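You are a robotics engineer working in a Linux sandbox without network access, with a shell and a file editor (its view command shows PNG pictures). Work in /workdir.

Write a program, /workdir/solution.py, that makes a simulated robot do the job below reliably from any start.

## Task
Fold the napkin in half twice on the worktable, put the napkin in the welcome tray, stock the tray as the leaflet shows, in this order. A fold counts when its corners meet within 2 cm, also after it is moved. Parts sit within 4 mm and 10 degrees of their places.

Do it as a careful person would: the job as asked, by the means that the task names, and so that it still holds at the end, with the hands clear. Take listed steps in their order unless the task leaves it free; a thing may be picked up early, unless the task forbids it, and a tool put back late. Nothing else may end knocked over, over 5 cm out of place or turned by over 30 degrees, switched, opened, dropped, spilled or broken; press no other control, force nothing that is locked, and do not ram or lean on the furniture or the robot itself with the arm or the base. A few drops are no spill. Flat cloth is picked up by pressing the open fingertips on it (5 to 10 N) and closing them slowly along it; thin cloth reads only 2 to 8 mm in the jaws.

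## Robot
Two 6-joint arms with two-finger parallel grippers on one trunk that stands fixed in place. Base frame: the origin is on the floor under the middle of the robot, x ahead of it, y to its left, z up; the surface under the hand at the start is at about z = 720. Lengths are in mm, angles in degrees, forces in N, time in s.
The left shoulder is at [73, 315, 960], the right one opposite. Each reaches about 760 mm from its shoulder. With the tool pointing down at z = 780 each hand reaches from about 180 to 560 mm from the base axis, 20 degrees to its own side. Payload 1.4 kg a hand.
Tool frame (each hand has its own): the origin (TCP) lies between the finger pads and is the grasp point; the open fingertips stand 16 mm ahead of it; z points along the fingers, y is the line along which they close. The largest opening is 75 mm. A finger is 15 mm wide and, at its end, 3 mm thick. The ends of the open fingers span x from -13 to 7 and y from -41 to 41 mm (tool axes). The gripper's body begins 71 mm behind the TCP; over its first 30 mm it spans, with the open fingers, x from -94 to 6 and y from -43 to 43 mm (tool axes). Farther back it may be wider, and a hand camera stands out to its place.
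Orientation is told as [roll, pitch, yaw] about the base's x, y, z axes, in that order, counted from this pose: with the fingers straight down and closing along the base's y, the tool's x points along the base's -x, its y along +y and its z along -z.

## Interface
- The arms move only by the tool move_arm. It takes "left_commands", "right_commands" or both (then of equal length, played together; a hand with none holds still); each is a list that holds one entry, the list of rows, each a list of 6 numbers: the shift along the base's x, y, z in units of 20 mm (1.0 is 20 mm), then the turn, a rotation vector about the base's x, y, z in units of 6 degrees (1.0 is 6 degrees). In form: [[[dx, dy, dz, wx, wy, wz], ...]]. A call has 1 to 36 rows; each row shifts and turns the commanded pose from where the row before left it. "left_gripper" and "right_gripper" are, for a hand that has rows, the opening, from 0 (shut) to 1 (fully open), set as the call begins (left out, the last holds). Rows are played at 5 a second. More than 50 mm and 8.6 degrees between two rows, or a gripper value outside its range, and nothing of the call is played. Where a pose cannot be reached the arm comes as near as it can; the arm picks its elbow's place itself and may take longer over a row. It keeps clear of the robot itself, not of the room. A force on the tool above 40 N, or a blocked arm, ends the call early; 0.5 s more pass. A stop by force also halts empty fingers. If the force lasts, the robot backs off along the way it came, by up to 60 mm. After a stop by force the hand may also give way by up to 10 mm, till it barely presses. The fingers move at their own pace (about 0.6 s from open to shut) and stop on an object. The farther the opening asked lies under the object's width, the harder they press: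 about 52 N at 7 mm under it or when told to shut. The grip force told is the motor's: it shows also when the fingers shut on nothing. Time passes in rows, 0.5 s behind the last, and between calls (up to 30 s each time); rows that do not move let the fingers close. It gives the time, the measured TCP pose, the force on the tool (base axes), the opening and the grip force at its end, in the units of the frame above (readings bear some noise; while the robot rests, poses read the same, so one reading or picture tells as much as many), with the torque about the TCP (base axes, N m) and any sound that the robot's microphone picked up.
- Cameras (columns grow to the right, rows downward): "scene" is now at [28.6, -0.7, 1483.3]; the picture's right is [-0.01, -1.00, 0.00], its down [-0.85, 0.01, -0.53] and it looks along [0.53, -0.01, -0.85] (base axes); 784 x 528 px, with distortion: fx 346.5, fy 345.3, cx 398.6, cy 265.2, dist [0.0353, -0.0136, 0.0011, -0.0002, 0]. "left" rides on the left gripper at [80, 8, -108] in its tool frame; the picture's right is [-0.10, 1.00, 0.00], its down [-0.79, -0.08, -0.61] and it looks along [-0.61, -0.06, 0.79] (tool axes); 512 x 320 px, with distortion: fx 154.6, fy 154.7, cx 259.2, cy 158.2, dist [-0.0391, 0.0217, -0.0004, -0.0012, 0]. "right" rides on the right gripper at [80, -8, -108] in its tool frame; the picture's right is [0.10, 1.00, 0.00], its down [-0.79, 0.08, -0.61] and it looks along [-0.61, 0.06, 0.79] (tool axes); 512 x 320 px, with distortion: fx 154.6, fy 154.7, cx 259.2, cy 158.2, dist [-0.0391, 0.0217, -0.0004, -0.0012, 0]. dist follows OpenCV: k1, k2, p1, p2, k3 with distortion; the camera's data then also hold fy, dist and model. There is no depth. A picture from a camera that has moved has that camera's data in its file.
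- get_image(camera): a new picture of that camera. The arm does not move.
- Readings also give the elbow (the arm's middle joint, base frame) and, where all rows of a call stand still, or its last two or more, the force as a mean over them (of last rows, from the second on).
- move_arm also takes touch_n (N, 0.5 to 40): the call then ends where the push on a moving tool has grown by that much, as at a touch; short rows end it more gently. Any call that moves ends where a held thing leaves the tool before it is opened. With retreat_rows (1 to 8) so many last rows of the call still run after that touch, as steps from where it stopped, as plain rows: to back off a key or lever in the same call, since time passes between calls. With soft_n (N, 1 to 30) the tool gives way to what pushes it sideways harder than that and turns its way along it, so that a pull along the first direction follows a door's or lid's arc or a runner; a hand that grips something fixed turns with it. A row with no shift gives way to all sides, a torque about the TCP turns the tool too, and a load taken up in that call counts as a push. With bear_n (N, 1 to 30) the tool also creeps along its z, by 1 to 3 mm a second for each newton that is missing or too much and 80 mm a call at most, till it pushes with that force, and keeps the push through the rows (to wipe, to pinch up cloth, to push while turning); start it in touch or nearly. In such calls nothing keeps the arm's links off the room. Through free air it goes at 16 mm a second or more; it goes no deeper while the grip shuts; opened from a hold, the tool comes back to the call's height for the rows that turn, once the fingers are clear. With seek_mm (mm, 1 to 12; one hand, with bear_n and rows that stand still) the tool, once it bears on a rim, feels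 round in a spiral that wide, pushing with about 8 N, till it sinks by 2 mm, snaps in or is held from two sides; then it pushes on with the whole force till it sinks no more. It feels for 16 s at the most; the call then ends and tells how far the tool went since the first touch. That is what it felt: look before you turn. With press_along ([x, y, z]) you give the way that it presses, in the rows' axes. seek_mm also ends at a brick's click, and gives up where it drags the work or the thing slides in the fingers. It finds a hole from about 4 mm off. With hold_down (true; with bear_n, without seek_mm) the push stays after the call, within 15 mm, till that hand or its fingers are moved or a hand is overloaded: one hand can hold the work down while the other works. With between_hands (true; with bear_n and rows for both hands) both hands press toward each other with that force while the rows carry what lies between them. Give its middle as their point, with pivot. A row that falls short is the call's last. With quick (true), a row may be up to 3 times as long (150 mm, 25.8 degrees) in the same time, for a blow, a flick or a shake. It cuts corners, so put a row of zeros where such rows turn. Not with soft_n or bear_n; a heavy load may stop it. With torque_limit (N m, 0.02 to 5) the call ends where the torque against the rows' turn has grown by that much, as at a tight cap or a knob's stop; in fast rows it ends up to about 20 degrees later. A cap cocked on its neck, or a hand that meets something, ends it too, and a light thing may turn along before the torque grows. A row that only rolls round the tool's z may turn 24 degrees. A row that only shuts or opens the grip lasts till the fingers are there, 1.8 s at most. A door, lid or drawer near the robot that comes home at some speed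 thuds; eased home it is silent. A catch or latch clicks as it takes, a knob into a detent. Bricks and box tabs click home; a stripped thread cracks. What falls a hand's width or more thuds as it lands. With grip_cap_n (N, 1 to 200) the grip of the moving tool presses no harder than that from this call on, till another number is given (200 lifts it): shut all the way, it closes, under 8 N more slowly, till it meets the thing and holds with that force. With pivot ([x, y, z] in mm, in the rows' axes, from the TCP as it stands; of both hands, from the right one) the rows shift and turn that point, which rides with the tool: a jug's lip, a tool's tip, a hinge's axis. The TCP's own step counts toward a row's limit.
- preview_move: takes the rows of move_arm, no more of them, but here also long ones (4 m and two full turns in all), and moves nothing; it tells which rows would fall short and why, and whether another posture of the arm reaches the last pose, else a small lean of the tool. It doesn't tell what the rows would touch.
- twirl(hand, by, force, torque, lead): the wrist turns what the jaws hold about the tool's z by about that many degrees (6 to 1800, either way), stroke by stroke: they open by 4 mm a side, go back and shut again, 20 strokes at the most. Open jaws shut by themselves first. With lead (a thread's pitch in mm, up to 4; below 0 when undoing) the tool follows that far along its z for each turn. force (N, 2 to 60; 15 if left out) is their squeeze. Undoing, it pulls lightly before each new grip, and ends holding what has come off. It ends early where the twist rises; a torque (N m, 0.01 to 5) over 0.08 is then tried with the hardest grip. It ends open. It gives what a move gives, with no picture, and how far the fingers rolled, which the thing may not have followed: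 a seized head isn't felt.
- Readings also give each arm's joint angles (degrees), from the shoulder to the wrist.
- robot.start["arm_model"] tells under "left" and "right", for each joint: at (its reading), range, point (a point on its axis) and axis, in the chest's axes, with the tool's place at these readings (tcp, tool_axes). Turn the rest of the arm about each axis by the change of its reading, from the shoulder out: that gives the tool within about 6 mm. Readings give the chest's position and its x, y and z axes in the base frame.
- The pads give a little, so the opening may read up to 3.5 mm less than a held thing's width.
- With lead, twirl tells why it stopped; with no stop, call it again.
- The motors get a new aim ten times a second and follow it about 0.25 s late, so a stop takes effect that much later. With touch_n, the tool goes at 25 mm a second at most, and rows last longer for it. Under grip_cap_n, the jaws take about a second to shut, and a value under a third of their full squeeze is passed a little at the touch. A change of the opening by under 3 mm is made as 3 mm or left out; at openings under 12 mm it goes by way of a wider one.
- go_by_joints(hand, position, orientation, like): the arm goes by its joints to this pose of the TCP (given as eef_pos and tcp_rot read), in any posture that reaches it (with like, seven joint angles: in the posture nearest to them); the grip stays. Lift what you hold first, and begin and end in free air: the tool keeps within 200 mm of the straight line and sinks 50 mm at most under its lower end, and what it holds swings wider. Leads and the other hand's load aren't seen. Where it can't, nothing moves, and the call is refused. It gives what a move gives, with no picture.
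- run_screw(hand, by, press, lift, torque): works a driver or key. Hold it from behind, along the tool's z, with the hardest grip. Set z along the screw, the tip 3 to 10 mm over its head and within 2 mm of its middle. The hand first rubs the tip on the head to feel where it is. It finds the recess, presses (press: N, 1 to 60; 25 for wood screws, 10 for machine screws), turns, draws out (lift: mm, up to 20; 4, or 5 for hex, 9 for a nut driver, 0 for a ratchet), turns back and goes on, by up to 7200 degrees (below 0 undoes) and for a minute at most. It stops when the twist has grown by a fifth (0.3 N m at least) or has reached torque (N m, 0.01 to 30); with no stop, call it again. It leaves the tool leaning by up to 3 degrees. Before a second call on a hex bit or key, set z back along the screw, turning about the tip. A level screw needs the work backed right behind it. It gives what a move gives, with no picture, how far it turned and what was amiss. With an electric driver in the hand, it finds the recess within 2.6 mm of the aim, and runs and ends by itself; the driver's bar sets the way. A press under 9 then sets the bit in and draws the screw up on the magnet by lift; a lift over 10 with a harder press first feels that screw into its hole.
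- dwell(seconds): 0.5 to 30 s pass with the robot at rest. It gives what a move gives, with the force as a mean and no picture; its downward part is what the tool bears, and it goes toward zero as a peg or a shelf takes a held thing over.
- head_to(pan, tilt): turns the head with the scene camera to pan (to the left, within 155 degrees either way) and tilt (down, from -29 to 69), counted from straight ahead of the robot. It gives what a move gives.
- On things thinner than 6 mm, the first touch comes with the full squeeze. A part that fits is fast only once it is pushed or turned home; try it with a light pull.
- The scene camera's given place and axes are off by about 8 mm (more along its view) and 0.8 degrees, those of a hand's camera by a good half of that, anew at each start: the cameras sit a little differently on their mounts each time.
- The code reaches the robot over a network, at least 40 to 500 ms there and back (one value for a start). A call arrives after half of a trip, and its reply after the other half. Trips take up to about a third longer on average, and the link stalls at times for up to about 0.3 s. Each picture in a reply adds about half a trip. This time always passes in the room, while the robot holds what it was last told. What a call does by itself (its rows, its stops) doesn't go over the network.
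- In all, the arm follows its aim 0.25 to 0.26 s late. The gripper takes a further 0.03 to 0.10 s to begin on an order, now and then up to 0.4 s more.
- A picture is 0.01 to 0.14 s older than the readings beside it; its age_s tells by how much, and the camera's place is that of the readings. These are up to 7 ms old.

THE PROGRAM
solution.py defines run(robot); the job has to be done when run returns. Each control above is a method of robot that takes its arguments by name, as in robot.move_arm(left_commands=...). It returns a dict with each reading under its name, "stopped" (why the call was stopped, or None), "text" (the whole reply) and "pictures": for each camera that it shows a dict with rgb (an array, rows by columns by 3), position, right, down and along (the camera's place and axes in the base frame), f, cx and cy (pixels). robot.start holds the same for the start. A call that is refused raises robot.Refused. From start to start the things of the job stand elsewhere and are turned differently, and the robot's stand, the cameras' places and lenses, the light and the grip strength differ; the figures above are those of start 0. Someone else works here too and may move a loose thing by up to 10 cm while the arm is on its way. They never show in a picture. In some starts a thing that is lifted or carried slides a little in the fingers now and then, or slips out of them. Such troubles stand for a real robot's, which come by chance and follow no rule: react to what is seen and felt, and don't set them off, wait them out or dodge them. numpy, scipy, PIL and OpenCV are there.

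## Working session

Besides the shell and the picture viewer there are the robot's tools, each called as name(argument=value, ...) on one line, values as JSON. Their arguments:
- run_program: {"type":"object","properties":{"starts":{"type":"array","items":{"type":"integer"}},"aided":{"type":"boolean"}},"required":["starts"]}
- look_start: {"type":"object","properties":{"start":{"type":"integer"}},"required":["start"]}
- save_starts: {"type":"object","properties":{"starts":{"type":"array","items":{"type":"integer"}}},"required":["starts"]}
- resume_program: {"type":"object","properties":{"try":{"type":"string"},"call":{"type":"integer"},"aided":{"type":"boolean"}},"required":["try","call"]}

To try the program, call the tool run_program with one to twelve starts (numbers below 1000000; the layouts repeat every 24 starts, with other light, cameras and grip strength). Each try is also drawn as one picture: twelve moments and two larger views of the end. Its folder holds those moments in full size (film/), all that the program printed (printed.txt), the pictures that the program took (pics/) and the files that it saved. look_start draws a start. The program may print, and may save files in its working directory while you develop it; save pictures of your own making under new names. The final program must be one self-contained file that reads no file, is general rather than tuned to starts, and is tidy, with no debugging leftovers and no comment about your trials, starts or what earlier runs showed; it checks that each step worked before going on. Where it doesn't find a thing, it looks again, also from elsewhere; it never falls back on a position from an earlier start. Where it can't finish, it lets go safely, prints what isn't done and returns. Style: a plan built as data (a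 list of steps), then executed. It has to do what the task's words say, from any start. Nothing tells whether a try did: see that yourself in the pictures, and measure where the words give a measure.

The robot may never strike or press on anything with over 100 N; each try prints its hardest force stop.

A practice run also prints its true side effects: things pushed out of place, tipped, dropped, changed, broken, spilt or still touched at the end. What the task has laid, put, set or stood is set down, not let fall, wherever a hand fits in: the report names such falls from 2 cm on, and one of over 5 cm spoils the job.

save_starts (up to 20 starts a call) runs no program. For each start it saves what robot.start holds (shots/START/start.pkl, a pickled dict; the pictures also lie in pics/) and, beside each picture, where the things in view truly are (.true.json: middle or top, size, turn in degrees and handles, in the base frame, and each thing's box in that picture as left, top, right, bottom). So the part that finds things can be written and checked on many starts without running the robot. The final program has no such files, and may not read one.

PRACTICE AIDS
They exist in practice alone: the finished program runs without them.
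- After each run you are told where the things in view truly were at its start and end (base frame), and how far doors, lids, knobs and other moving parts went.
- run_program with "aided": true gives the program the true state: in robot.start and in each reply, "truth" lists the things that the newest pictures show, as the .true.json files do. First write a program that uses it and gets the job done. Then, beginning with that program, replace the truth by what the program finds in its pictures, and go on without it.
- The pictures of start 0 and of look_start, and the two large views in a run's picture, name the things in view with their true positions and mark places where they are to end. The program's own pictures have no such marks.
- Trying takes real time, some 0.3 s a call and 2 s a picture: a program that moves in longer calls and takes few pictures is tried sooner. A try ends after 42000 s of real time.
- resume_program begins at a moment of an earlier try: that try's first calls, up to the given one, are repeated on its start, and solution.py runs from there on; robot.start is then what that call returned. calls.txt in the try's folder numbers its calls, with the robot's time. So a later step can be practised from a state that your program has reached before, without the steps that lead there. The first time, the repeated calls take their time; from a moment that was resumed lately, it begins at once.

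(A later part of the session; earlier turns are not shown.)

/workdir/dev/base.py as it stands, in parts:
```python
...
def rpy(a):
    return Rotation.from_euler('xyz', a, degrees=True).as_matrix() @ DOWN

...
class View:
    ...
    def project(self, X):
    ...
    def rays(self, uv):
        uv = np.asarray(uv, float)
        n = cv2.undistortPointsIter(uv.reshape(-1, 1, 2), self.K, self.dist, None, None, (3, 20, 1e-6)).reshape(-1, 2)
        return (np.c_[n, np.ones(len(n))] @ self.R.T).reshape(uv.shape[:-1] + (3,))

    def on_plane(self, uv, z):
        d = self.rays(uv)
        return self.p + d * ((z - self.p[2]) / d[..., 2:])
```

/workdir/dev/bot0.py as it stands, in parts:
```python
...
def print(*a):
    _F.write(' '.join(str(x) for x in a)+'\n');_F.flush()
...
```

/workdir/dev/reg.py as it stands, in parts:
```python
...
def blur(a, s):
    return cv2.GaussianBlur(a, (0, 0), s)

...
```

View /workdir/dev/a.png

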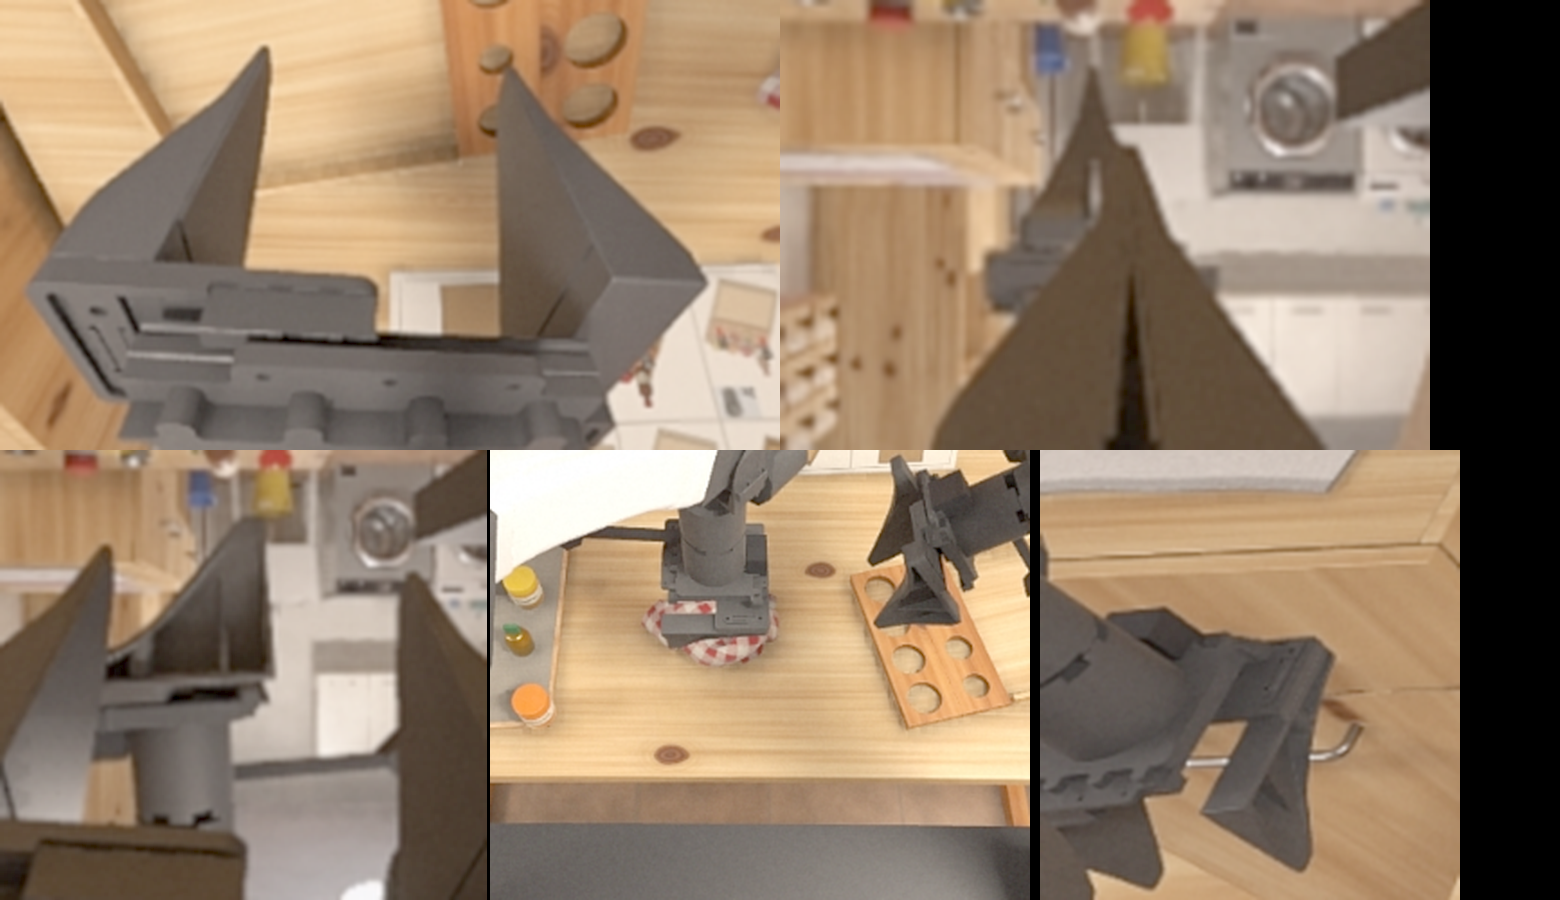

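```bash
cd /workdir
cat > dev/tips.py <<'E'
import sys,pickle,time; sys.path.insert(0,'/workdir/dev')
from reg import *
from PIL import Image
np.set_printoptions(precision=1,suppress=True,linewidth=190)
for st in (2,8,19,44):
  L=pickle.load(open(f'runs/005_start{st}/log.pkl','rb'))
  for h in ('right','left'):
    im=np.percentile([l['pic']['rgb'][...,0] for l in L if l['cam']==h],70,axis=0)
    out=[]
    for side in (0,1):
        x0=[170,280][side]; sub=im[115:200,x0:x0+80]; E=[]
        for r,row in enumerate(sub):
            d=np.flatnonzero(row<120)
            if len(d)<2 or d[0]==0 or d[-1]==79: continue
            a,b=d[0],d[-1]
            E.append((r+115,x0+a-(120-row[a])/(row[a-1]-row[a]),x0+b+(120-row[b])/(row[b+1]-row[b])))
        E=np.array(E); k=(E[:,2]-E[:,1]>4)&(E[:,2]-E[:,1]<17)
        pa,pb=np.polyfit(E[k,0],E[k,1],1),np.polyfit(E[k,0],E[k,2],1)
        v=(pb[1]-pa[1])/(pa[0]-pb[0]);u=np.polyval(pa,v)
        out+=[u,v,pa[0]*10,pb[0]*10,E[0,0]-v]
        if st==2: print(h,side,(E[:36:4]-[v,u,u]).T.ravel())
    print(st,h,np.array(out))
for h,y in(('right',-8),('left',8)):
    s=1 if h=='right' else -1
    v=View(dict(L[-1]['pic'],position=[80,y,-108],right=[.1*s,1,0],down=[-.79,.08*s,-.61],along=[-.61,.06*s,.79]))
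    print(h,v.project([[7,-39,16],[7,39,16],[0,-39,16],[0,39,16],[0,0,0]]).ravel())
l=L[-1];p=np.array(l['r']['left_eef_pos']);R=rpy(l['r']['left_tcp_rot']);v=View(l['pic']);print(R.T@(v.p-p),(R.T@v.R).T.round(3).tolist())
E
python3 dev/tips.py
```

```text
right 0 [  4.1   8.1  12.1  16.1  20.1  24.1  28.1  32.1  36.1  -3.6  -6.8 -10.2 -13.7 -17.2 -22.5 -27.7 -32.8 -38.5  -0.2  -0.    0.1  -0.   -0.2  -1.   -1.1  -2.   -2.1]
right 1 [ 4.3  8.3 12.3 16.3 20.3 24.3 28.3 32.3 36.3 -0.5 -1.8 -3.2 -3.4 -3.4 -3.5 -3.6 -3.8 -3.6  3.3  6.5  9.6 12.5 15.5 19.2 23.6 27.9 32.3]
2 right [219.3 130.9  -8.5  -0.    4.1 303.1 137.7  -2.3   7.7   4.3]
left 0 [  4.    8.   12.   16.   20.   24.   28.   32.   36.   -2.9  -5.9  -8.9 -11.8 -14.8 -18.7 -22.8 -27.  -31.6   0.4   1.7   2.8   3.2   3.3   3.3   3.7   3.7   3.7]
left 1 [ 3.7  7.7 11.7 15.7 19.7 23.7 27.7 31.7 35.7  0.9  0.2  0.   0.1  0.5  1.   1.2  1.9  2.1  3.3  6.6 10.3 13.5 16.9 22.6 27.7 33.  38. ]
2 left [216.6 139.   -7.3   2.    4.  298.7 131.3   0.1   8.6   3.7]
8 right [220.6 133.3  -8.1  -0.3   4.7 302.1 139.7  -2.1   7.3   5.3]
8 left [212.6 139.1  -7.8   2.4   3.9 786.3 -27.7 -29.7 -29.3 144.7]
19 right [217.8 134.3  -8.1  -0.3   4.7 301.  140.7  -2.5   8.5   4.3]
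19 left [220.9 141.4  -6.7   1.4   4.6 298.3 134.2   0.4   8.2   3.8]
44 right [220.8 134.5  -8.   -0.3   3.5 304.6 140.1  -2.    7.6   4.9]
44 left [219.9 136.5  -6.9   1.9   4.5 303.5 129.2  -0.2   9.1   3.8]
right [217.5 135.4 301.1 142.8 218.  142.  299.2 148.9 259.3 155.5]
left [217.2 142.7 300.8 135.5 219.1 148.9 300.3 142.  259.1 155.5]
[  80.6    8.  -107.9] [[-0.096, 0.995, -0.0], [-0.788, -0.076, -0.611], [-0.609, -0.059, 0.791]]
```

```bash
cd /workdir; mkdir -p dev/src; cat > dev/t4.py <<'E'
import sys,pickle,time; sys.path.insert(0,'/workdir/dev')
from reg import *
from PIL import Image
np.set_printoptions(precision=1,suppress=True,linewidth=190)
OUT=np.array([[-2.6,4.3],[-.1,4.3]])
TIP=np.array([[-1,4.3],[-3.2,4.6],[-6.8,8.1],[-17.2,20],[-27.7,28],[-1.1,28],[-.2,20],[0,8],[-.2,4.6]])
TIP2=np.array([[1.3,4.3],[-.5,4.6],[-1.8,8.3],[-3.2,12.3],[-3.6,28],[23.3,28],[15.3,20],[6.3,8.3],[3.1,4.6]])
def templ(poly):
    t=np.zeros((30*8,44*8),np.uint8); ax=27 if poly[:,0].mean()<0 else 16
    cv2.fillPoly(t,[np.round((poly+[ax+.5,4.5])*8-.5).astype(np.int32)],255)
    return blur(cv2.resize(t,(44,30),interpolation=cv2.INTER_AREA).astype(np.float32),.9),ax
res={}
for st in range(24):
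  s=pickle.load(open(f'shots/{st}/start.pkl','rb'))
  for h in ('right','left'):
    im=s['pictures'][h]['rgb'][...,0].astype(np.float32); im=-np.clip(im,60,150)
    polys=[TIP,TIP2] if h=='right' else [TIP2*[-1,1],TIP*[-1,1]]
    for k,poly in enumerate(polys):
        t,ax=templ(poly); u0=[219,301][k]-ax-12; v0=136-4-16
        sc=cv2.matchTemplate(im[v0:v0+62,u0:u0+68],t,cv2.TM_CCOEFF_NORMED)
        big=cv2.resize(sc,None,fx=10,fy=10,interpolation=cv2.INTER_CUBIC);_,top,_,at=cv2.minMaxLoc(big)
        res[st,h,k]=(u0+ax+(at[0]-4.5)/10,v0+4+(at[1]-4.5)/10,top)
for h in ('right','left'):
    A=np.array([[res[st,h,k] for k in (0,1)] for st in range(24)]); ok=A[...,2].min(1)>.9
    print(h,ok.sum(),A[ok].mean(0).ravel(),A[ok].std(0).ravel(),'sep sd',np.std(A[ok,1,0]-A[ok,0,0]))
    for st in (2,8,19): print(A[st].ravel()*[1,1,100,1,1,100])
s=pickle.load(open('shots/0/start.pkl','rb'));v=View(s['pictures']['scene'])
def at_y(uv,y):
    d=v.rays(np.array(uv,float));return v.p+d*(y-v.p[1])/d[1]
print('cab',at_y((122,222),630),at_y((192,82),630),at_y((592,83),-630),at_y((660,193),-630))
print('platform',[v.on_plane(np.array(p,float),z) for z in (853,890) for p in ((152,398),(640,388),(598,455))])
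for c in ([326,91],[491,91],[334,205]): print('leaflet',v.on_plane(np.array(c,float),720),v.on_plane(np.array(c,float),985))
E
python3 dev/t4.py
```

```text
right 8 [218.  133.4   1.  299.9 139.7   0.9] [3.6 2.9 0.  2.  1.9 0. ] sep sd 3.6844054812140334
[219.4 130.4  98.3 303.4 137.2  89.4]
[220.3 134.6  96.1 302.6 141.4  77.1]
[218.2 134.6  95.7 300.6 140.4  84.3]
left 8 [217.5 140.2   1.  299.5 132.    1. ] [1.8 3.3 0.  3.  3.4 0. ] sep sd 2.4836653860775986
[216.6 138.4  95.2 299.2 130.7  92.9]
[212.6 138.4  86.1 295.9 132.4  72.6]
[220.3 143.2  95.  298.6 134.7  96.4]
cab [551.3 630.  851. ] [1100.8  630.   862.8] [1116.1 -630.   844. ] [ 615.9 -630.   865.5]
platform [array([161.3, 418.7, 853. ]), array([ 169.2, -420.6,  853. ]), array([  67.7, -315.6,  853. ]), array([153.5, 394.1, 890. ]), array([ 160.9, -395.9,  890. ]), array([  65.4, -297.1,  890. ])]
leaflet [1290.7  260.3  720. ] [852.5 169.7 985. ]
leaflet [1283.9 -361.4  720. ] [ 848.1 -236.2  985. ]
leaflet [719.1 180.9 720. ] [479.4 117.8 985. ]
```

```bash
cd /workdir
cat > dev/src/a_geometry.py <<'E'
"""Folds the napkin twice, lays it in the welcome tray and stocks the tray as the leaflet shows.

Lengths are in mm. A pose is a pair (position, rotation matrix). The head camera, levelled on the
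table's edges, gives a map of the table top. Hand pictures are matched to that map, which tells
where the soft arms truly are; all work is done in the frame of that map.
"""
import copy
import itertools
from dataclasses import dataclass, field

import cv2
import numpy as np
from scipy import ndimage
from scipy.optimize import least_squares, minimize
from scipy.spatial.transform import Rotation

# ---------------------------------------------------------------- geometry

X, Y, Z = np.eye(3)
DOWN = np.diag([-1.0, 1.0, -1.0])
JOINTS = [0, 1, 3, 4, 5, 6]


class Trouble(Exception):
    """A step did not work out."""


def norm(v):
    return float(np.linalg.norm(v))


def unit(v):
    v = np.asarray(v, float)
    return v / max(norm(v), 1e-9)


def flat(v):
    return np.array([v[0], v[1], 0.0])


def at_height(p, z):
    return np.array([p[0], p[1], z], float)


def heading(degrees):
    return np.array([np.cos(np.radians(degrees)), np.sin(np.radians(degrees)), 0.0])


def bearing(v):
    return float(np.degrees(np.arctan2(v[1], v[0])))


def wrap(degrees, period=360.0):
    return (degrees + period / 2) % period - period / 2


def turn(vector):
    return cv2.Rodrigues(np.asarray(vector, float))[0]


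def turn_of(R):
    return Rotation.from_matrix(R).as_rotvec()


def angle_between(R, S):
    return float(np.degrees(np.arccos(np.clip((np.trace(R.T @ S) - 1) / 2, -1, 1))))


def tool(yaw, lean=0.0, roll=0.0):
    """Fingers down, the camera behind them as seen along `yaw`, the tips leaning ahead by `lean`."""
    return Rotation.from_euler('xyz', [roll, -lean, yaw], degrees=True).as_matrix() @ DOWN


def blend(a, b, t):
    return a[0] + t * (b[0] - a[0]), turn(t * turn_of(b[1] @ a[1].T)) @ a[1]


def shifted(pose, by):
    return pose[0] + by, pose[1]


class Chain:
    """An arm's kinematics."""

    def __init__(self, model, chest):
        P = np.array(model['point'], float)[JOINTS] + chest
        A = np.array([unit(a) for a in np.array(model['axis'], float)[JOINTS]])
        p = np.array(model['tcp'], float) + chest
        R = Rotation.from_matrix(np.array(model['tool_axes']).T).as_matrix()
        for i, a in enumerate(np.radians(model['at'])[JOINTS]):
            back = turn(-a * A[i])
            P[i + 1:] = P[i] + (P[i + 1:] - P[i]) @ back.T
            A[i + 1:] = A[i + 1:] @ back.T
            p, R = P[i] + back @ (p - P[i]), back @ R
        self.P, self.A, self.p, self.R = P, A, p, R
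        self.low, self.high = np.radians(np.array(model['range'])[JOINTS]).T
        self.base = flat(P[0])

    def frames(self, q):
        """The tool's pose, and a point and the axis of each joint."""
        R, t = np.eye(3), np.zeros(3)
        P, A = np.zeros((6, 3)), np.zeros((6, 3))
        for i in range(6):
            P[i], A[i] = R @ self.P[i] + t, R @ self.A[i]
            R = R @ turn(q[i] * self.A[i])
            t = P[i] - R @ self.P[i]
        return R @ self.p + t, R @ self.R, P, A

    def pose(self, q):
        return self.frames(q)[:2]

    def solve(self, pose, q=None, margin=2.0):
        """Joint angles for a pose, `margin` degrees inside their ranges; None if there are none."""
        p, R = pose
        low, high = self.low + np.radians(margin), self.high - np.radians(margin)
        if q is None:
            q = np.array([np.radians(bearing(p - self.base)) * self.A[0][2], 0.9, 1.1, 0.9, 1.57, 0.0])
            q[5] = np.clip(turn_of(self.pose(q)[1].T @ R)[2] * (self.A[5] @ self.R[:, 2]), -2, 2)
        q = np.clip(q, low, high)
        for _ in range(30):
            at, Rat, P, A = self.frames(q)
            e = np.concatenate([p - at, 200 * cv2.Rodrigues(R @ Rat.T)[0].ravel()])
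            if np.abs(e).max() < 0.05:
                return q
            arm = at - P
            J = np.vstack([(A[:, [1, 2, 0]] * arm[:, [2, 0, 1]] - A[:, [2, 0, 1]] * arm[:, [1, 2, 0]]).T, 200 * A.T])
            dq = np.linalg.solve(J.T @ J + 10 * np.eye(6), J.T @ e)
            new = np.clip(q + dq * min(1, 0.5 / np.abs(dq).max()), low, high)
            if np.abs(new - q).max() < 2e-3 and np.abs(e).max() > 3:
                break
            q = new
        return None


class View:
    """A picture with its camera."""

    def __init__(self, picture):
        self.rgb = picture['rgb']
        self.p = np.array(picture['position'], float)
        axes = np.array([picture['right'], picture['down'], picture['along']], float)
        self.R = Rotation.from_matrix(axes.T).as_matrix()
        self.K = np.array([[picture['f'], 0, picture['cx']], [0, picture['fy'], picture['cy']], [0, 0, 1.0]])
        self.dist = np.array(picture['dist'], float)

    def placed(self, p, R):
        view = copy.copy(self)
        view.p, view.R = p, R
        return view

    def moved(self, shift, spin=np.zeros(3)):
        return self.placed(self.p + shift, turn(spin) @ self.R)

    def project(self, points):
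        c = (np.asarray(points, float) - self.p) @ self.R
        z = np.maximum(c[..., 2], 1e-3)
        x, y = np.clip(c[..., 0] / z, -3, 3), np.clip(c[..., 1] / z, -3, 3)
        k1, k2, p1, p2 = self.dist[:4]
        r2 = np.minimum(x * x + y * y, 4.0)
        g = 1 + k1 * r2 + k2 * r2 * r2
        u = x * g + 2 * p1 * x * y + p2 * (r2 + 2 * x * x)
        v = y * g + p1 * (r2 + 2 * y * y) + 2 * p2 * x * y
        return np.stack([u * self.K[0, 0] + self.K[0, 2], v * self.K[1, 1] + self.K[1, 2]], -1)

    def rays(self, uv):
        uv = np.asarray(uv, float)
        n = cv2.undistortPointsIter(uv.reshape(-1, 1, 2), self.K, self.dist, None, None, (3, 20, 1e-6)).reshape(-1, 2)
        return (np.c_[n, np.ones(len(n))] @ self.R.T).reshape(uv.shape[:-1] + (3,))

    def on_plane(self, uv, z):
        d = self.rays(uv)
        return self.p + d * ((z - self.p[2]) / d[..., 2:])

    def shows(self, uv, pad=2):
        h, w = self.rgb.shape[:2]
        return (uv[..., 0] > pad) & (uv[..., 0] < w - 1 - pad) & (uv[..., 1] > pad) & (uv[..., 1] < h - 1 - pad)


def sample(image, uv):
    grid = uv.astype(np.float32) if uv.ndim == 3 else uv.astype(np.float32).reshape(1, -1, 2)
    out = cv2.remap(image, grid[..., 0], grid[..., 1], cv2.INTER_LINEAR, borderMode=cv2.BORDER_REPLICATE)
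    return out.reshape(uv.shape[:-1] + image.shape[2:])


def blur(image, sigma):
    return cv2.GaussianBlur(np.asarray(image, np.float32), (0, 0), sigma)


def logs(rgb):
    return np.log(rgb.astype(np.float32) + 8)


def disc(radius):
    return cv2.getStructuringElement(cv2.MORPH_ELLIPSE, (2 * radius + 1, 2 * radius + 1))


def grow(mask, radius):
    return cv2.dilate(mask.astype(np.uint8), disc(radius)) > 0


def shrink(mask, radius):
    return cv2.erode(mask.astype(np.uint8), disc(radius)) > 0
E
cat > dev/src/b_table.py <<'E'
# ---------------------------------------------------------------- the table as a map

TABLE_Z = 720.0
TABLE_SIZE = np.array([800.0, 1230.0])
TABLE_THICK = 25.0
CELL = 2.0


def find_edge(view, middle, out, half, search):
    """Pixels on the straight edge near `middle` at which wood ends towards `out`."""
    along = np.cross(out, Z)
    s, t = np.arange(-search, search + 1.0), np.linspace(-half, half, 90)
    columns = np.arange(len(t))
    uv = view.project(middle + s[:, None, None] * out + t[None, :, None] * along)
    light = blur(logs(view.rgb)[..., :2].mean(-1), 0.6)
    drop = -np.gradient(blur(sample(light, uv), 0.8), axis=0) * view.shows(uv)
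    yellow = blur(sample(view.rgb[..., 1].astype(np.float32) - view.rgb[..., 2], uv), 2)
    merit = np.clip(drop, 0, 0.06) * np.clip(np.roll(yellow, 12, axis=0) / 45, 0, 1) ** 2
    lines = np.concatenate([np.clip(np.arange(len(s))[:, None] + np.round(slope * t).astype(int), 0, len(s) - 1)
                            for slope in np.linspace(-0.06, 0.06, 49)])
    rows = np.clip(lines[merit[lines, columns].sum(1).argmax()] + np.arange(-4, 5)[:, None], 0, len(s) - 1)
    w = np.maximum(drop[rows, columns], 0) ** 3
    good = w.max(0) > 0.012 ** 3
    if good.sum() < 5:
        raise Trouble('an edge of the table is not seen')
    at = (w * s[rows]).sum(0)[good] / w.sum(0)[good]
    return view.project(middle + at[:, None] * out + t[good, None] * along)


def level_on_table(view):
    """The head's view, corrected so that the table has its true shape, and the table's middle."""
    deep, wide = TABLE_SIZE
    under = TABLE_Z - TABLE_THICK
    near = find_edge(view, np.array([280, 0, under]), -X, 480, 120)
    x = np.median(view.on_plane(near, under)[:, 0])
    right = find_edge(view, np.array([x + deep / 2, -wide / 2 - 20, TABLE_Z]), -Y, deep / 2 - 20, 220)
    y = np.median(view.on_plane(right, TABLE_Z)[:, 1])
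    left = find_edge(view, np.array([x + deep / 2, y + wide, TABLE_Z]), Y, deep / 2 - 20, 50)
    far = find_edge(view, np.array([x + deep, y + 220, TABLE_Z]), X, 180, 50)
    edges = [(near, under, 0, -deep / 2, 1.0), (right, TABLE_Z, 1, -wide / 2, 1.0),
             (left, TABLE_Z, 1, wide / 2, 1.0), (far, TABLE_Z, 0, deep / 2, 3.0)]

    def gaps(a):
        v = view.moved(a[:3], np.radians(a[3:6]))
        spin = turn(np.radians(a[8]) * Z)
        return [(((v.on_plane(uv, z) - flat(a[6:8])) @ spin)[:, k] - at) / spread for uv, z, k, at, spread in edges]

    a = np.r_[np.zeros(6), x + deep / 2, y + wide / 2, 0]
    for loss in ('soft_l1', 'cauchy'):
        a = least_squares(lambda a: np.concatenate(gaps(a) + [a[:3] / 8, a[3:6] / 0.7, a[8:] / 0.3]),
                          a, loss=loss, f_scale=1.5).x
    if min((np.abs(g) < 1.5).sum() for g in gaps(a)[:3]) < 45 or abs(a[2]) > 45 or norm(a[3:6]) > 3.5:
        raise Trouble("the table's edges do not fit together")
    return view.moved(a[:3], np.radians(a[3:6])), a[6:8]


def bare_wood(rgb, seen):
    """Where a picture from above shows wood, knots included."""
    L = logs(rgb)
    red, yellow, light = blur(L[..., 0] - L[..., 1], 0.8), blur(L[..., 1] - L[..., 2], 0.8), L[..., 1]
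    warm = seen & (yellow > 0.2) & (red > -0.05) & (light > 4.0)
    if warm.sum() < 50:
        return warm
    red0, yellow0 = np.median(red[warm]), np.median(yellow[warm])
    wood = seen & (np.abs(red - red0) < 0.16) & (np.abs(yellow - yellow0) < 0.2) & (light > 3.8)
    _, labels, stats, _ = cv2.connectedComponentsWithStats((~wood).astype(np.uint8))
    for i in np.flatnonzero(stats[:, 4] < 330):
        left, top, w, h = stats[i, :4]
        box = np.s_[top:top + h, left:left + w]
        spot = labels[box] == i
        r = red[box][spot]
        if i and r.mean() > red0 and r.max() < red0 + 0.6 and yellow[box][spot].min() > 0.1 and seen[box][spot].all():
            wood[box] |= spot
    return shrink(wood, 2)


def grain(light, mask, fine, coarse):
    """The wood's pattern, free of shadows and exposure."""
    m = mask.astype(np.float32)

    def mean(a, sigma):
        return blur(a * m, sigma) / (blur(m, sigma) + 1e-4)

    band = (mean(light, fine) - mean(light, coarse)) * m
    return band / np.sqrt(mean(band * band, 3 * coarse) + 0.012 ** 2)


def brightness(rgb):
    return logs(rgb)[..., 1:].mean(-1)


class TableMap:
    """The table top from straight above."""

    def __init__(self, middle):
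        self.low, self.high = middle - TABLE_SIZE / 2, middle + TABLE_SIZE / 2
        x, y = np.meshgrid(*[np.arange(a, b - 1e-6, CELL) for a, b in zip(self.low, self.high)], indexing='ij')
        self.points = np.stack([x, y, np.full(x.shape, TABLE_Z)], -1)
        self.light = np.zeros(x.shape, np.float32)
        self.known = np.zeros(x.shape, bool)

    def add(self, view, covered):
        """Takes in the bare wood of a head picture where the map has none yet."""
        uv = view.project(self.points)
        rgb = sample(view.rgb.astype(np.float32), uv)
        bare = bare_wood(rgb, view.shows(uv)) & ~covered
        bare[:3] = bare[-3:] = bare[:, :3] = bare[:, -3:] = False
        light, both = brightness(rgb), bare & self.known
        light += blur((self.light - light) * both, 12) / (blur(both, 12) + 1e-4)
        self.light = np.where(self.known, self.light, light)
        self.known |= bare

    def locate(self, view, covered, search):
        """A hand's view moved to where it fits the map, how well it fits and the spread of its pose."""
        reach = min(2.3 * (view.p[2] - TABLE_Z), 420)
        (i, j), n = ((view.p[:2] - self.low) / CELL).astype(int), int(reach / CELL)
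        box = np.s_[max(i - n, 0):max(i + n, 0), max(j - n, 0):max(j + n, 0)]
        P, light = self.points[box], self.light[box]
        if min(light.shape) < 20:
            return view, 0.0, None
        usable = self.known[box] & ~covered[box] & (np.linalg.norm(P[..., :2] - view.p[:2], axis=-1) < reach)
        rgb = view.rgb.astype(np.float32)
        coloured = shrink(np.ptp(cv2.blur(rgb, (3, 3)), axis=-1) > 22, 2).astype(np.float32)

        def from_above(v, image, k=1):
            uv = v.project(P[::k, ::k])
            return sample(image, uv), v.shows(uv) & ((P[::k, ::k] - v.p) @ v.R[:, 2] > 20) & (sample(coloured, uv) > 0.9)

        if search:
            pad, soft, tries = 8, blur(brightness(rgb), 0.8), []
            target = np.pad(grain(cv2.blur(light, (2, 2))[::2, ::2], usable[::2, ::2], 0.8, 4), pad)
            back = -134 * view.R[:, 2]
            for spin in np.radians(list(itertools.product(np.arange(-6, 7, 2), repeat=3))):
                v = view.moved(turn(spin) @ back - back, spin)
                pattern = np.clip(grain(*from_above(v, soft, 2), 0.8, 4), -2, 2)
                _, top, _, at = cv2.minMaxLoc(cv2.matchTemplate(target, pattern, cv2.TM_CCORR))
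                tries.append((top, v.moved((flat(at[::-1]) - flat([pad, pad])) * 2 * CELL)))
            view = max(tries, key=lambda t: t[0])[1]
        for fine, coarse, rounds in ((2.5, 10, 5), (1.2, 5, 8)):
            image, seen = from_above(view, rgb)
            wood = bare_wood(image, seen) & usable
            use = shrink(wood, 1)
            if use.sum() < 400:
                return view, 0.0, None
            a = grain(light, wood, fine, coarse)
            for _ in range(rounds):
                b = grain(brightness(from_above(view, rgb)[0]), wood, fine, coarse)
                gx, gy = (g[use] for g in np.gradient((a + b) / 2, CELL))
                d = (P - view.p)[use]
                n = np.c_[gx, gy, -(gx * d[:, 0] + gy * d[:, 1]) / d[:, 2]]
                J, e = np.c_[n, np.cross(d, n)], (b - a)[use]
                w = 1 / (1 + (blur((b - a) ** 2, 4)[use] / 0.4) ** 2) / (1 + e * e)
                H = (J * w[:, None]).T @ J + np.diag([0.3, 0.3, 0.3, 3e3, 3e3, 3e3])
                step = np.linalg.solve(H, J.T @ (w * e))
                view = view.moved(step[:3], step[3:])
                if norm(step[:3]) < 0.1:
                    break
        fit = (a * b)[use].mean() / np.sqrt((a * a)[use].mean() * (b * b)[use].mean())
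        return view, float(fit), 20 * np.linalg.inv(H)
E
cat > dev/src/c_arms.py <<'E'
# ---------------------------------------------------------------- the arms

FULL_OPENING = 75.0
TIP = 16.0
# A joint stops this far short of its command, held by friction.
SLACK = np.radians([0.4, 1.15, 1.1, 0.7, 0.65, 0.65])
# The outlines of the two fingertips in the right hand's picture, in pixels from their apexes,
# and where such an apex is on the tool.
TIP_OUTLINES = [np.array([[-1, 4.3], [-3.2, 4.6], [-6.8, 8.1], [-17.2, 20], [-27.7, 28], [-1.1, 28], [-0.2, 20], [-0.2, 4.6]]),
                np.array([[1.3, 4.3], [-0.5, 4.6], [-1.8, 8.3], [-3.2, 12.3], [-3.6, 28], [23.3, 28], [15.3, 20], [3.1, 4.6]])]
TIP_APEXES = np.array([[8.4, -38.8, 17.8], [8.4, 38.8, 17.8]])


def find_tip(image, outline, expected):
    """The pixel of a fingertip's apex, dark before a bright ground, and how well it matches."""
    apex = np.array([27 if outline[:, 0].mean() < 0 else 16, 4])
    shape = np.zeros((30 * 8, 44 * 8), np.uint8)
    cv2.fillPoly(shape, [np.round((outline + apex + 0.5) * 8 - 0.5).astype(np.int32)], 255)
    shape = blur(cv2.resize(shape, (44, 30), interpolation=cv2.INTER_AREA), 0.9)
    u, v = np.round(expected - apex - 14).astype(int)
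    score = cv2.matchTemplate(-np.clip(image[v:v + 58, u:u + 72], 70, 160), shape, cv2.TM_CCOEFF_NORMED)
    _, top, _, at = cv2.minMaxLoc(cv2.resize(score, None, fx=10, fy=10, interpolation=cv2.INTER_CUBIC))
    return np.array([u, v]) + apex + (np.array(at) - 4.5) / 10, top


class Arm:
    """One arm: its readings, and what the pictures have taught about where it truly is."""

    def __init__(self, name, start):
        self.name, self.side = name, (1 if name == 'left' else -1)
        self.chain = Chain(start['arm_model'][name], np.array(start['chest position']))
        self.update(start)
        self.lag = np.zeros(6)
        camera = View(start['pictures'][name])
        p, R = self.read
        self.camera = camera.placed(R.T @ (camera.p - p), R.T @ camera.R)
        self.mount = np.zeros(3)
        self.open_pictures = []
        self.fixes = []
        self.weights = None

    def update(self, reply):
        roll, pitch, yaw = reply[self.name + '_tcp_rot']
        self.read = np.array(reply[self.name + '_eef_pos'], float), tool(yaw, -pitch, roll)
        q = np.radians(reply[self.name + '_joint angles'])[JOINTS]
        exact = self.chain.solve(self.read, q, -3)
        self.q = exact if exact is not None and np.abs(exact - q).max() < 0.01 else q
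        self.opening = reply[self.name + '_opening']
        self.squeeze = reply[self.name + '_finger_force']
        self.force = np.array(reply[self.name + '_contact_force'], float)

    def fit_mount(self):
        """Shifts the camera on the tool so that the fingertips are where its pictures show them."""
        image = np.percentile([rgb[..., 0] for rgb in self.open_pictures], 75, axis=0).astype(np.float32)
        outlines = TIP_OUTLINES if self.side < 0 else [o * [-1, 1] for o in TIP_OUTLINES[::-1]]
        found = [find_tip(image, o, uv) for o, uv in zip(outlines, self.camera.project(TIP_APEXES))]
        if min(match for _, match in found) > 0.9:
            tips = np.array([uv for uv, _ in found])
            self.mount = least_squares(lambda m: np.r_[(self.camera.moved(m).project(TIP_APEXES) - tips).ravel() / 0.3, m / 5],
                                       np.zeros(3)).x
            self.weights = None

    def _features(self, pose):
        return np.concatenate([pose[0] / 220, pose[1][:, 2] / 0.9, pose[1][:, 0] / 2.0])

    def _plane(self, pose):
        return turn(np.radians(bearing(pose[0] - self.chain.base)) * Z)

    @staticmethod
    def _kernel(a, b):
        d = ((a[:, None] - b[None]) ** 2).sum(-1)
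        parts = np.stack([np.ones_like(d), np.exp(-d / 2), np.exp(-d / 0.08)])
        spread = np.array([[6, 7, 0.8]] * 3 + [np.radians([3.5, 1.0, 0.12])] * 3)
        return np.tensordot(spread ** 2, parts, 1)

    def _learn(self):
        """Gaussian-process regression of the true pose's offset from the read one."""
        fixes, offsets, noise = self.fixes[-80:], [], []
        for age, (read, seen, spread) in enumerate(fixes[::-1]):
            R = seen.R @ self.camera.R.T
            lever = -R @ (self.camera.p + self.mount)
            S = self._plane(read).T
            offsets.append(np.r_[S @ (seen.p + lever - read[0]), S @ turn_of(R @ read[1].T)])
            T = np.block([[S, S @ np.cross(np.eye(3), lever).T], [np.zeros((3, 3)), S]])
            stale = np.r_[[1.0] * 3, np.radians([0.15] * 3)] * min(age, 1)
            noise.append(np.diag(T @ spread @ T.T) * (1 if age else 0.3) + stale ** 2)
        self.places = np.array([self._features(read) for read, _, _ in fixes[::-1]])
        K = self._kernel(self.places, self.places)
        self.weights = np.array([np.linalg.solve(K[k] + np.diag(np.array(noise)[:, k]), np.array(offsets)[:, k])
                                 for k in range(6)])

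    def _offset(self, read):
        if not self.fixes:
            return np.zeros(3), np.eye(3)
        if self.weights is None:
            self._learn()
        e = (self._kernel(self._features(read)[None], self.places)[:, 0] * self.weights).sum(1)
        S = self._plane(read)
        return S @ e[:3], turn(S @ e[3:])

    def to_true(self, read):
        shift, spin = self._offset(read)
        return read[0] + shift, spin @ read[1]

    def to_read(self, pose):
        read = pose
        for _ in range(3):
            shift, spin = self._offset(read)
            read = pose[0] - shift, spin.T @ pose[1]
        return read

    @property
    def pose(self):
        return self.to_true(self.read)

    def joints(self, pose, near=None, margin=3.0):
        return self.chain.solve(self.to_read(pose), near, margin)

    def view_from(self, pose, view):
        return view.placed(pose[0] + pose[1] @ (self.camera.p + self.mount), pose[1] @ self.camera.R)

    def along_line(self, *poses):
        """The joints' track for straight moves through the poses."""
        track, a = [self.q], self.pose
        for b in poses:
            n = int(max(norm(b[0] - a[0]) / 20, angle_between(a[1], b[1]) / 6)) + 1
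            for t in np.arange(1, n + 1) / n:
                q = self.joints(blend(a, b, t), track[-1], 0.5)
                if q is None:
                    raise Trouble(f'the {self.name} hand cannot reach {b[0].round()}')
                track.append(q)
            a = b
        return np.array(track)

    def along_joints(self, *stops):
        """The joints' track for even turns through the given joint angles."""
        track = [self.q]
        for q in stops:
            track.extend(np.linspace(track[-1], q, int(np.abs(q - track[-1]).max() / 0.08) + 2)[1:])
        return np.array(track)

    def effort(self, track, pace):
        """For each point of a track, the rows that it takes to get there."""
        poses = [self.chain.pose(q) for q in track]
        steps = [max(norm(b[0] - a[0]) / pace, angle_between(a[1], b[1]) / min(6.0, 0.3 * pace), 1e-6)
                 for a, b in zip(poses, poses[1:])]
        return np.r_[0, np.cumsum(steps)]

    def commands(self, track):
        """The joint commands that make the joints follow a track in spite of their friction."""
        lead, held, commands = self.lag.copy(), track[0].copy(), [track[0] + self.lag]
        for q in track[1:]:
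            moving = np.abs(q - held) > np.radians(0.04)
            way = np.sign(q - held)
            kept = (way * lead > 0.6 * SLACK) & (len(track) < 5)
            lead = np.where(moving & ~kept, way * SLACK * 0.95, lead)
            held = np.where(moving, q, held)
            commands.append(np.clip(q + lead, self.chain.low + 0.004, self.chain.high - 0.004))
        return np.array(commands)


def rows_between(poses):
    return np.array([np.r_[(b[0] - a[0]) / 20, np.degrees(turn_of(b[1] @ a[1].T)) / 6] for a, b in zip(poses, poses[1:])])


class Body:
    """The robot: moves in true poses, and pictures with their true cameras."""

    def __init__(self, robot):
        self.robot = robot
        self.left, self.right = Arm('left', robot.start), Arm('right', robot.start)
        self.arms = (self.left, self.right)

    def call(self, control, **arguments):
        try:
            reply = getattr(self.robot, control)(**arguments)
        except self.robot.Refused as refusal:
            raise Trouble(f'{control} was refused: {refusal}')
        if 'left_eef_pos' in reply:
            for arm in self.arms:
                arm.update(reply)
        return reply

    def picture(self, camera):
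        return View(self.call('get_image', camera=camera)['pictures'][camera])

    def play(self, tracks, pace=35.0, rest=0, grips=None, pressing=False, even=False, **options):
        """Plays joint tracks together. Returns whether a touch or a force ended them early."""
        efforts = {arm: arm.effort(track, pace) for arm, track in tracks.items()}
        n = int(np.ceil(max(e[-1] for e in efforts.values()) * (1 if even else 1.2)))
        while True:
            t = np.linspace(0, 1, n + 1)
            t = np.r_[t if even else t - 0.1 * np.sin(2 * np.pi * t) * min(1, 6 / n), np.ones(rest)]
            paths = {arm: np.array([np.interp(t * efforts[arm][-1], efforts[arm], q) for q in track.T]).T
                     for arm, track in tracks.items()}
            commands = {arm: arm.commands(path) for arm, path in paths.items()}
            rows = {arm: rows_between([arm.chain.pose(q) for q in c]) for arm, c in commands.items()}
            if all(np.linalg.norm(r[:, :3], axis=1).max() < 2.45 and np.linalg.norm(r[:, 3:], axis=1).max() < 1.4
                   for r in rows.values()):
                break
            n += 1 + n // 8
        for first in range(0, n + rest, 36):
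            arguments = {arm.name + '_commands': [r[first:first + 36].tolist()] for arm, r in rows.items()}
            arguments.update({arm.name + '_gripper': float(np.clip(g / FULL_OPENING, 0, 1)) for arm, g in (grips or {}).items()})
            reply = self.call('move_arm', **arguments, **options)
            if reply['stopped']:
                for arm in tracks:
                    arm.lag = np.zeros(6)
                return True
        for arm in tracks:
            arm.lag = commands[arm][-1] - arm.q
            if not pressing:
                last = paths[arm][n] - paths[arm][max(n - 4, 0)]
                sure = np.abs(last) > np.radians(1.0)
                give = np.radians(0.3)
                middle, half = np.where(sure, np.sign(last) * SLACK, 0), np.where(sure, give, SLACK + give)
                arm.lag = np.clip(arm.lag, middle - half, middle + half)
        return False

    def move(self, ways, **options):
        """Straight moves through poses, for one arm or both, that have to run to their end."""
        if self.play({arm: arm.along_line(*poses) for arm, poses in ways.items()}, **options):
            raise Trouble('a hand met something')

    def settle(self, goals, within=1.0, rounds=3):
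        """Small moves until the hands are at their goals."""
        for _ in range(rounds):
            off = {arm: [goal] for arm, goal in goals.items()
                   if norm(goal[0] - arm.pose[0]) > within or angle_between(goal[1], arm.pose[1]) > 0.8 * within}
            if not off:
                return
            self.move(off, pace=12, rest=1)

    def grip(self, openings, rows=2, **options):
        arguments = {}
        for arm, opening in openings.items():
            arguments[arm.name + '_commands'] = [[[0.0] * 6] * rows]
            arguments[arm.name + '_gripper'] = float(np.clip(opening / FULL_OPENING, 0, 1))
        return self.call('move_arm', **arguments, **options)

    def look(self, arm, table, covered):
        """A hand's picture with its true camera. Its match with the map teaches the arm where it is."""
        given = self.picture(arm.name)
        R = given.R @ arm.camera.R.T
        read = given.p - R @ arm.camera.p, R
        if arm.opening > FULL_OPENING - 1 and len(arm.open_pictures) < 10:
            arm.open_pictures.append(given.rgb)
            arm.fit_mount()
        guess = arm.view_from(arm.to_true(read), given)
        settled = len(arm.fixes) > 2
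        view, fit, spread = table.locate(guess, covered, not arm.fixes)
        if arm.fixes and fit < 0.6 and not settled:
            view, fit, spread = table.locate(guess, covered, True)
        close = norm(view.p - guess.p) < 25 and angle_between(view.R, guess.R) < 3
        self.last_fit = fit, view, guess, spread
        if fit > 0.62 and (close or not settled or fit > 0.8):
            arm.fixes.append((read, view, spread * (0.3 / (1.1 - fit)) ** -2))
            arm.weights = None
        return arm.view_from(arm.to_true(read), given)
E
cat > dev/build.py <<'E'
import glob,sys
src='\n\n'.join(open(f).read() for f in sorted(glob.glob('/workdir/dev/src/*.py')))
open('/workdir/dev/sol.py','w').write(src)
if 'final' in sys.argv: open('/workdir/solution.py','w').write(src)
E
cat > dev/hs.py <<'E'
"""dev harness: logging wrappers round the built module"""
import sys,pickle,time,os,traceback
sys.path.insert(0,'/workdir/dev')
import sol
from sol import *
np.set_printoptions(precision=1,suppress=True,linewidth=200)
_F=None; STATE=dict(n=0,t=0,truth=None,t0=time.time(),pics=[])
def log(*a):
    global _F
    if _F is None: _F=open('log.txt','w')
    _F.write(f"[{STATE['n']} {STATE['t']:.0f}s {time.time()-STATE['t0']:.0f}r] "+' '.join(str(x) for x in a)+'\n');_F.flush()
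_call=Body.call
def call(self,control,**k):
    r=_call(self,control,**k); STATE['n']+=1; STATE['t']=r.get('time_s',STATE['t'])
    if r.get('truth') is not None: STATE['truth']=r['truth']
    if control!='preview_move':
      for l in r['text'].split('\n'):
        if any(w in l for w in('reach','sound','touch','left the','slip','heard')): log('   !',l[:160])
    if r['stopped']: log('   stopped',r['stopped'])
    return r
Body.call=call
def truth(name):
    T=[t for t in STATE['truth'] or [] if t['name']==name and 'centre' in t]
    return T[0] if T else None
def ypl(R):
    a=Rotation.from_matrix(R@DOWN.T).as_euler('xyz',degrees=True); return np.array([a[2],-a[1],a[0]])
def keep(view,tag,**k):
    STATE['pics'].append(dict(n=STATE['n'],view=view,tag=tag,truth=STATE['truth'],**k))
_look=Body.look
def look(self,arm,*a,**k):
    v=_look(self,arm,*a,**k); fit,w,g,sp=self.last_fit
    log(f'  look {arm.name} fit {fit:.2f} innov',w.p-g.p,np.degrees(turn_of(w.R@g.R.T)),'resid',w.p-v.p,'at',arm.pose[0],ypl(arm.pose[1]),'mount',arm.mount)
    keep(v,arm.name,pose=arm.pose,read=arm.read,opening=arm.opening,fit=fit,raw=w)
    return v
Body.look=look
def dump(): pickle.dump(STATE['pics'],open('pics.pkl','wb'))
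def guarded(f):
    def run(robot):
        if 'arm_model' not in robot.start:
            pass
        try: f(robot)
        except Exception: log(traceback.format_exc()); print('EXC',traceback.format_exc()[-300:])
        finally: dump()
    return run
E
python3 dev/build.py; cat > solution.py <<'E'
import sys; sys.path.insert(0,'/workdir/dev')
from hs import *
@guarded
def run(robot):
    b=Body(robot); L,R=b.arms
    def jgo(goals,**k): b.play({a:a.along_joints(a.joints(g)) for a,g in goals.items()},**k)
    def park(a): return np.array([150,a.side*555,1000.]),tool(a.side*70,10)
    def scene():
        v=b.picture('scene').placed(head.p,head.R); keep(v,'scene'); t=truth('napkin')
        if t: log('NAP',t['centre'],t['lies_open'],t['own_corners'])
        return v
    jgo({a:park(a) for a in b.arms}); b.call('head_to',pan=0,tilt=58)
    head,mid=level_on_table(b.picture('scene'))
    off=flat(mid-[t for t in STATE['truth'] if t['name']=='worktable'][0]['top'][:2]); log('map off',off)
    head=head.moved(-off); M=TableMap(mid-off[:2])
    t=truth('welcome tray'); d=(M.points-t['centre'])@turn(np.radians(t['yaw'])*Z)
    cov=(abs(d[...,0])<140)&(abs(d[...,1])<200); M.add(head,cov)
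    nap=truth('napkin'); N=np.array(nap['centre']); oc=np.array(nap['own_corners'])
    for a in b.arms:
        for p,Rr in [([N[0]-60,N[1]+a.side*120,900],tool(-a.side*25,0)),([N[0]-60,N[1]+a.side*100,850],tool(-a.side*70,0)),([N[0],N[1]+a.side*100,850],tool(a.side*20,0))]:
            g=(np.array(p,float),Rr); jgo({a:g},rest=1); log('err',a.pose[0]-g[0]); b.look(a,M,cov)
            b.settle({a:g}); log('settled',a.pose[0]-g[0]); b.look(a,M,cov)
        if a is L: jgo({a:park(a)})
    c=oc[1]; g=(at_height(c+[-8,8,0],790),tool(30,8)); b.move({R:[g]},rest=1); b.look(R,M,cov); b.settle({R:g}); b.look(R,M,cov)
    b.grip({R:45})
    st=b.play({R:R.along_line((at_height(g[0],725),g[1]))},pace=5,even=True,touch_n=4); log('touch',st,R.pose[0],R.force)
    b.look(R,M,cov)
    r=b.grip({R:0},rows=8,bear_n=6,grip_cap_n=30); log('grip',R.opening,R.squeeze,R.pose[0],R.force); b.look(R,M,cov); scene()
    for z in (800,880,960,1040,1120):
        b.move({R:[(np.array([430,N[1]-20,z]),tool(30,max(8,(z-850)/5)))]},pace=20,rest=2); log('lift',R.pose[0],R.opening,R.force); scene()
    b.look(R,M,cov)
    jgo({L:(np.array([330,250,900.]),tool(-50,50))},rest=1); b.look(L,M,cov)
E
```

```text
(no output)
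```

run_program(starts=[18], aided=true)

```text
start 18: the program ran to its end; ended at 116 s after 60 calls; force stops 0; side effects: none; picture: runs/006_start18/film.png
truly, at the start (base frame, mm): napkin middle [457.0, 40.0, 742.0], its own corners [[462.0, 38.0, 720.0], [503.0, -40.0, 725.0], [401.0, 6.0, 721.0], [464.0, 132.0, 721.0]], 20% lying open; worktable top [660.0, -5.0, 720.0], turned -90.0 degrees; welcome tray top [477.0, -402.0, 726.0], turned 14.0 degrees; welcome tray middle [462.0, -341.0, 734.0], turned 14.0 degrees; schnapps flask middle [398.0, 492.0, 740.0], turned 4.0 degrees; cranberry jam jar middle [559.0, 401.0, 753.0], turned 155.0 degrees; apricot jam jar middle [326.0, 255.0, 753.0], turned -78.0 degrees; little honey jar middle [495.0, 294.0, 753.0], turned -88.0 degrees; pewter cup middle [492.0, 374.0, 751.0], turned -88.0 degrees; pewter cup middle [601.0, 328.0, 751.0], turned -132.0 degrees; souvenir cow bell middle [420.0, 291.0, 757.0], turned -88.0 degrees; wooden heart middle [339.0, 343.0, 759.0], turned 8.0 degrees; pantry board middle [458.0, 332.0, 724.0], turned -88.0 degrees
truly, at the end (base frame, mm): napkin middle [447.0, 49.0, 738.0], its own corners [[462.0, 38.0, 720.0], [504.0, -38.0, 726.0], [418.0, -2.0, 721.0], [464.0, 132.0, 722.0]], 22% lying open; worktable top [660.0, -5.0, 720.0], turned -90.0 degrees; welcome tray top [477.0, -402.0, 726.0], turned 14.0 degrees; welcome tray middle [462.0, -341.0, 734.0], turned 14.0 degrees; schnapps flask middle [398.0, 492.0, 740.0], turned 4.0 degrees; cranberry jam jar middle [559.0, 401.0, 753.0], turned 155.0 degrees; apricot jam jar middle [326.0, 255.0, 753.0], turned -78.0 degrees; little honey jar middle [495.0, 294.0, 753.0], turned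 -88.0 degrees; pewter cup middle [492.0, 374.0, 751.0], turned -88.0 degrees; pewter cup middle [601.0, 328.0, 751.0], turned -132.0 degrees; souvenir cow bell middle [420.0, 291.0, 757.0], turned -88.0 degrees; wooden heart middle [339.0, 343.0, 759.0], turned 8.0 degrees; pantry board middle [458.0, 332.0, 724.0], turned -88.0 degrees
```

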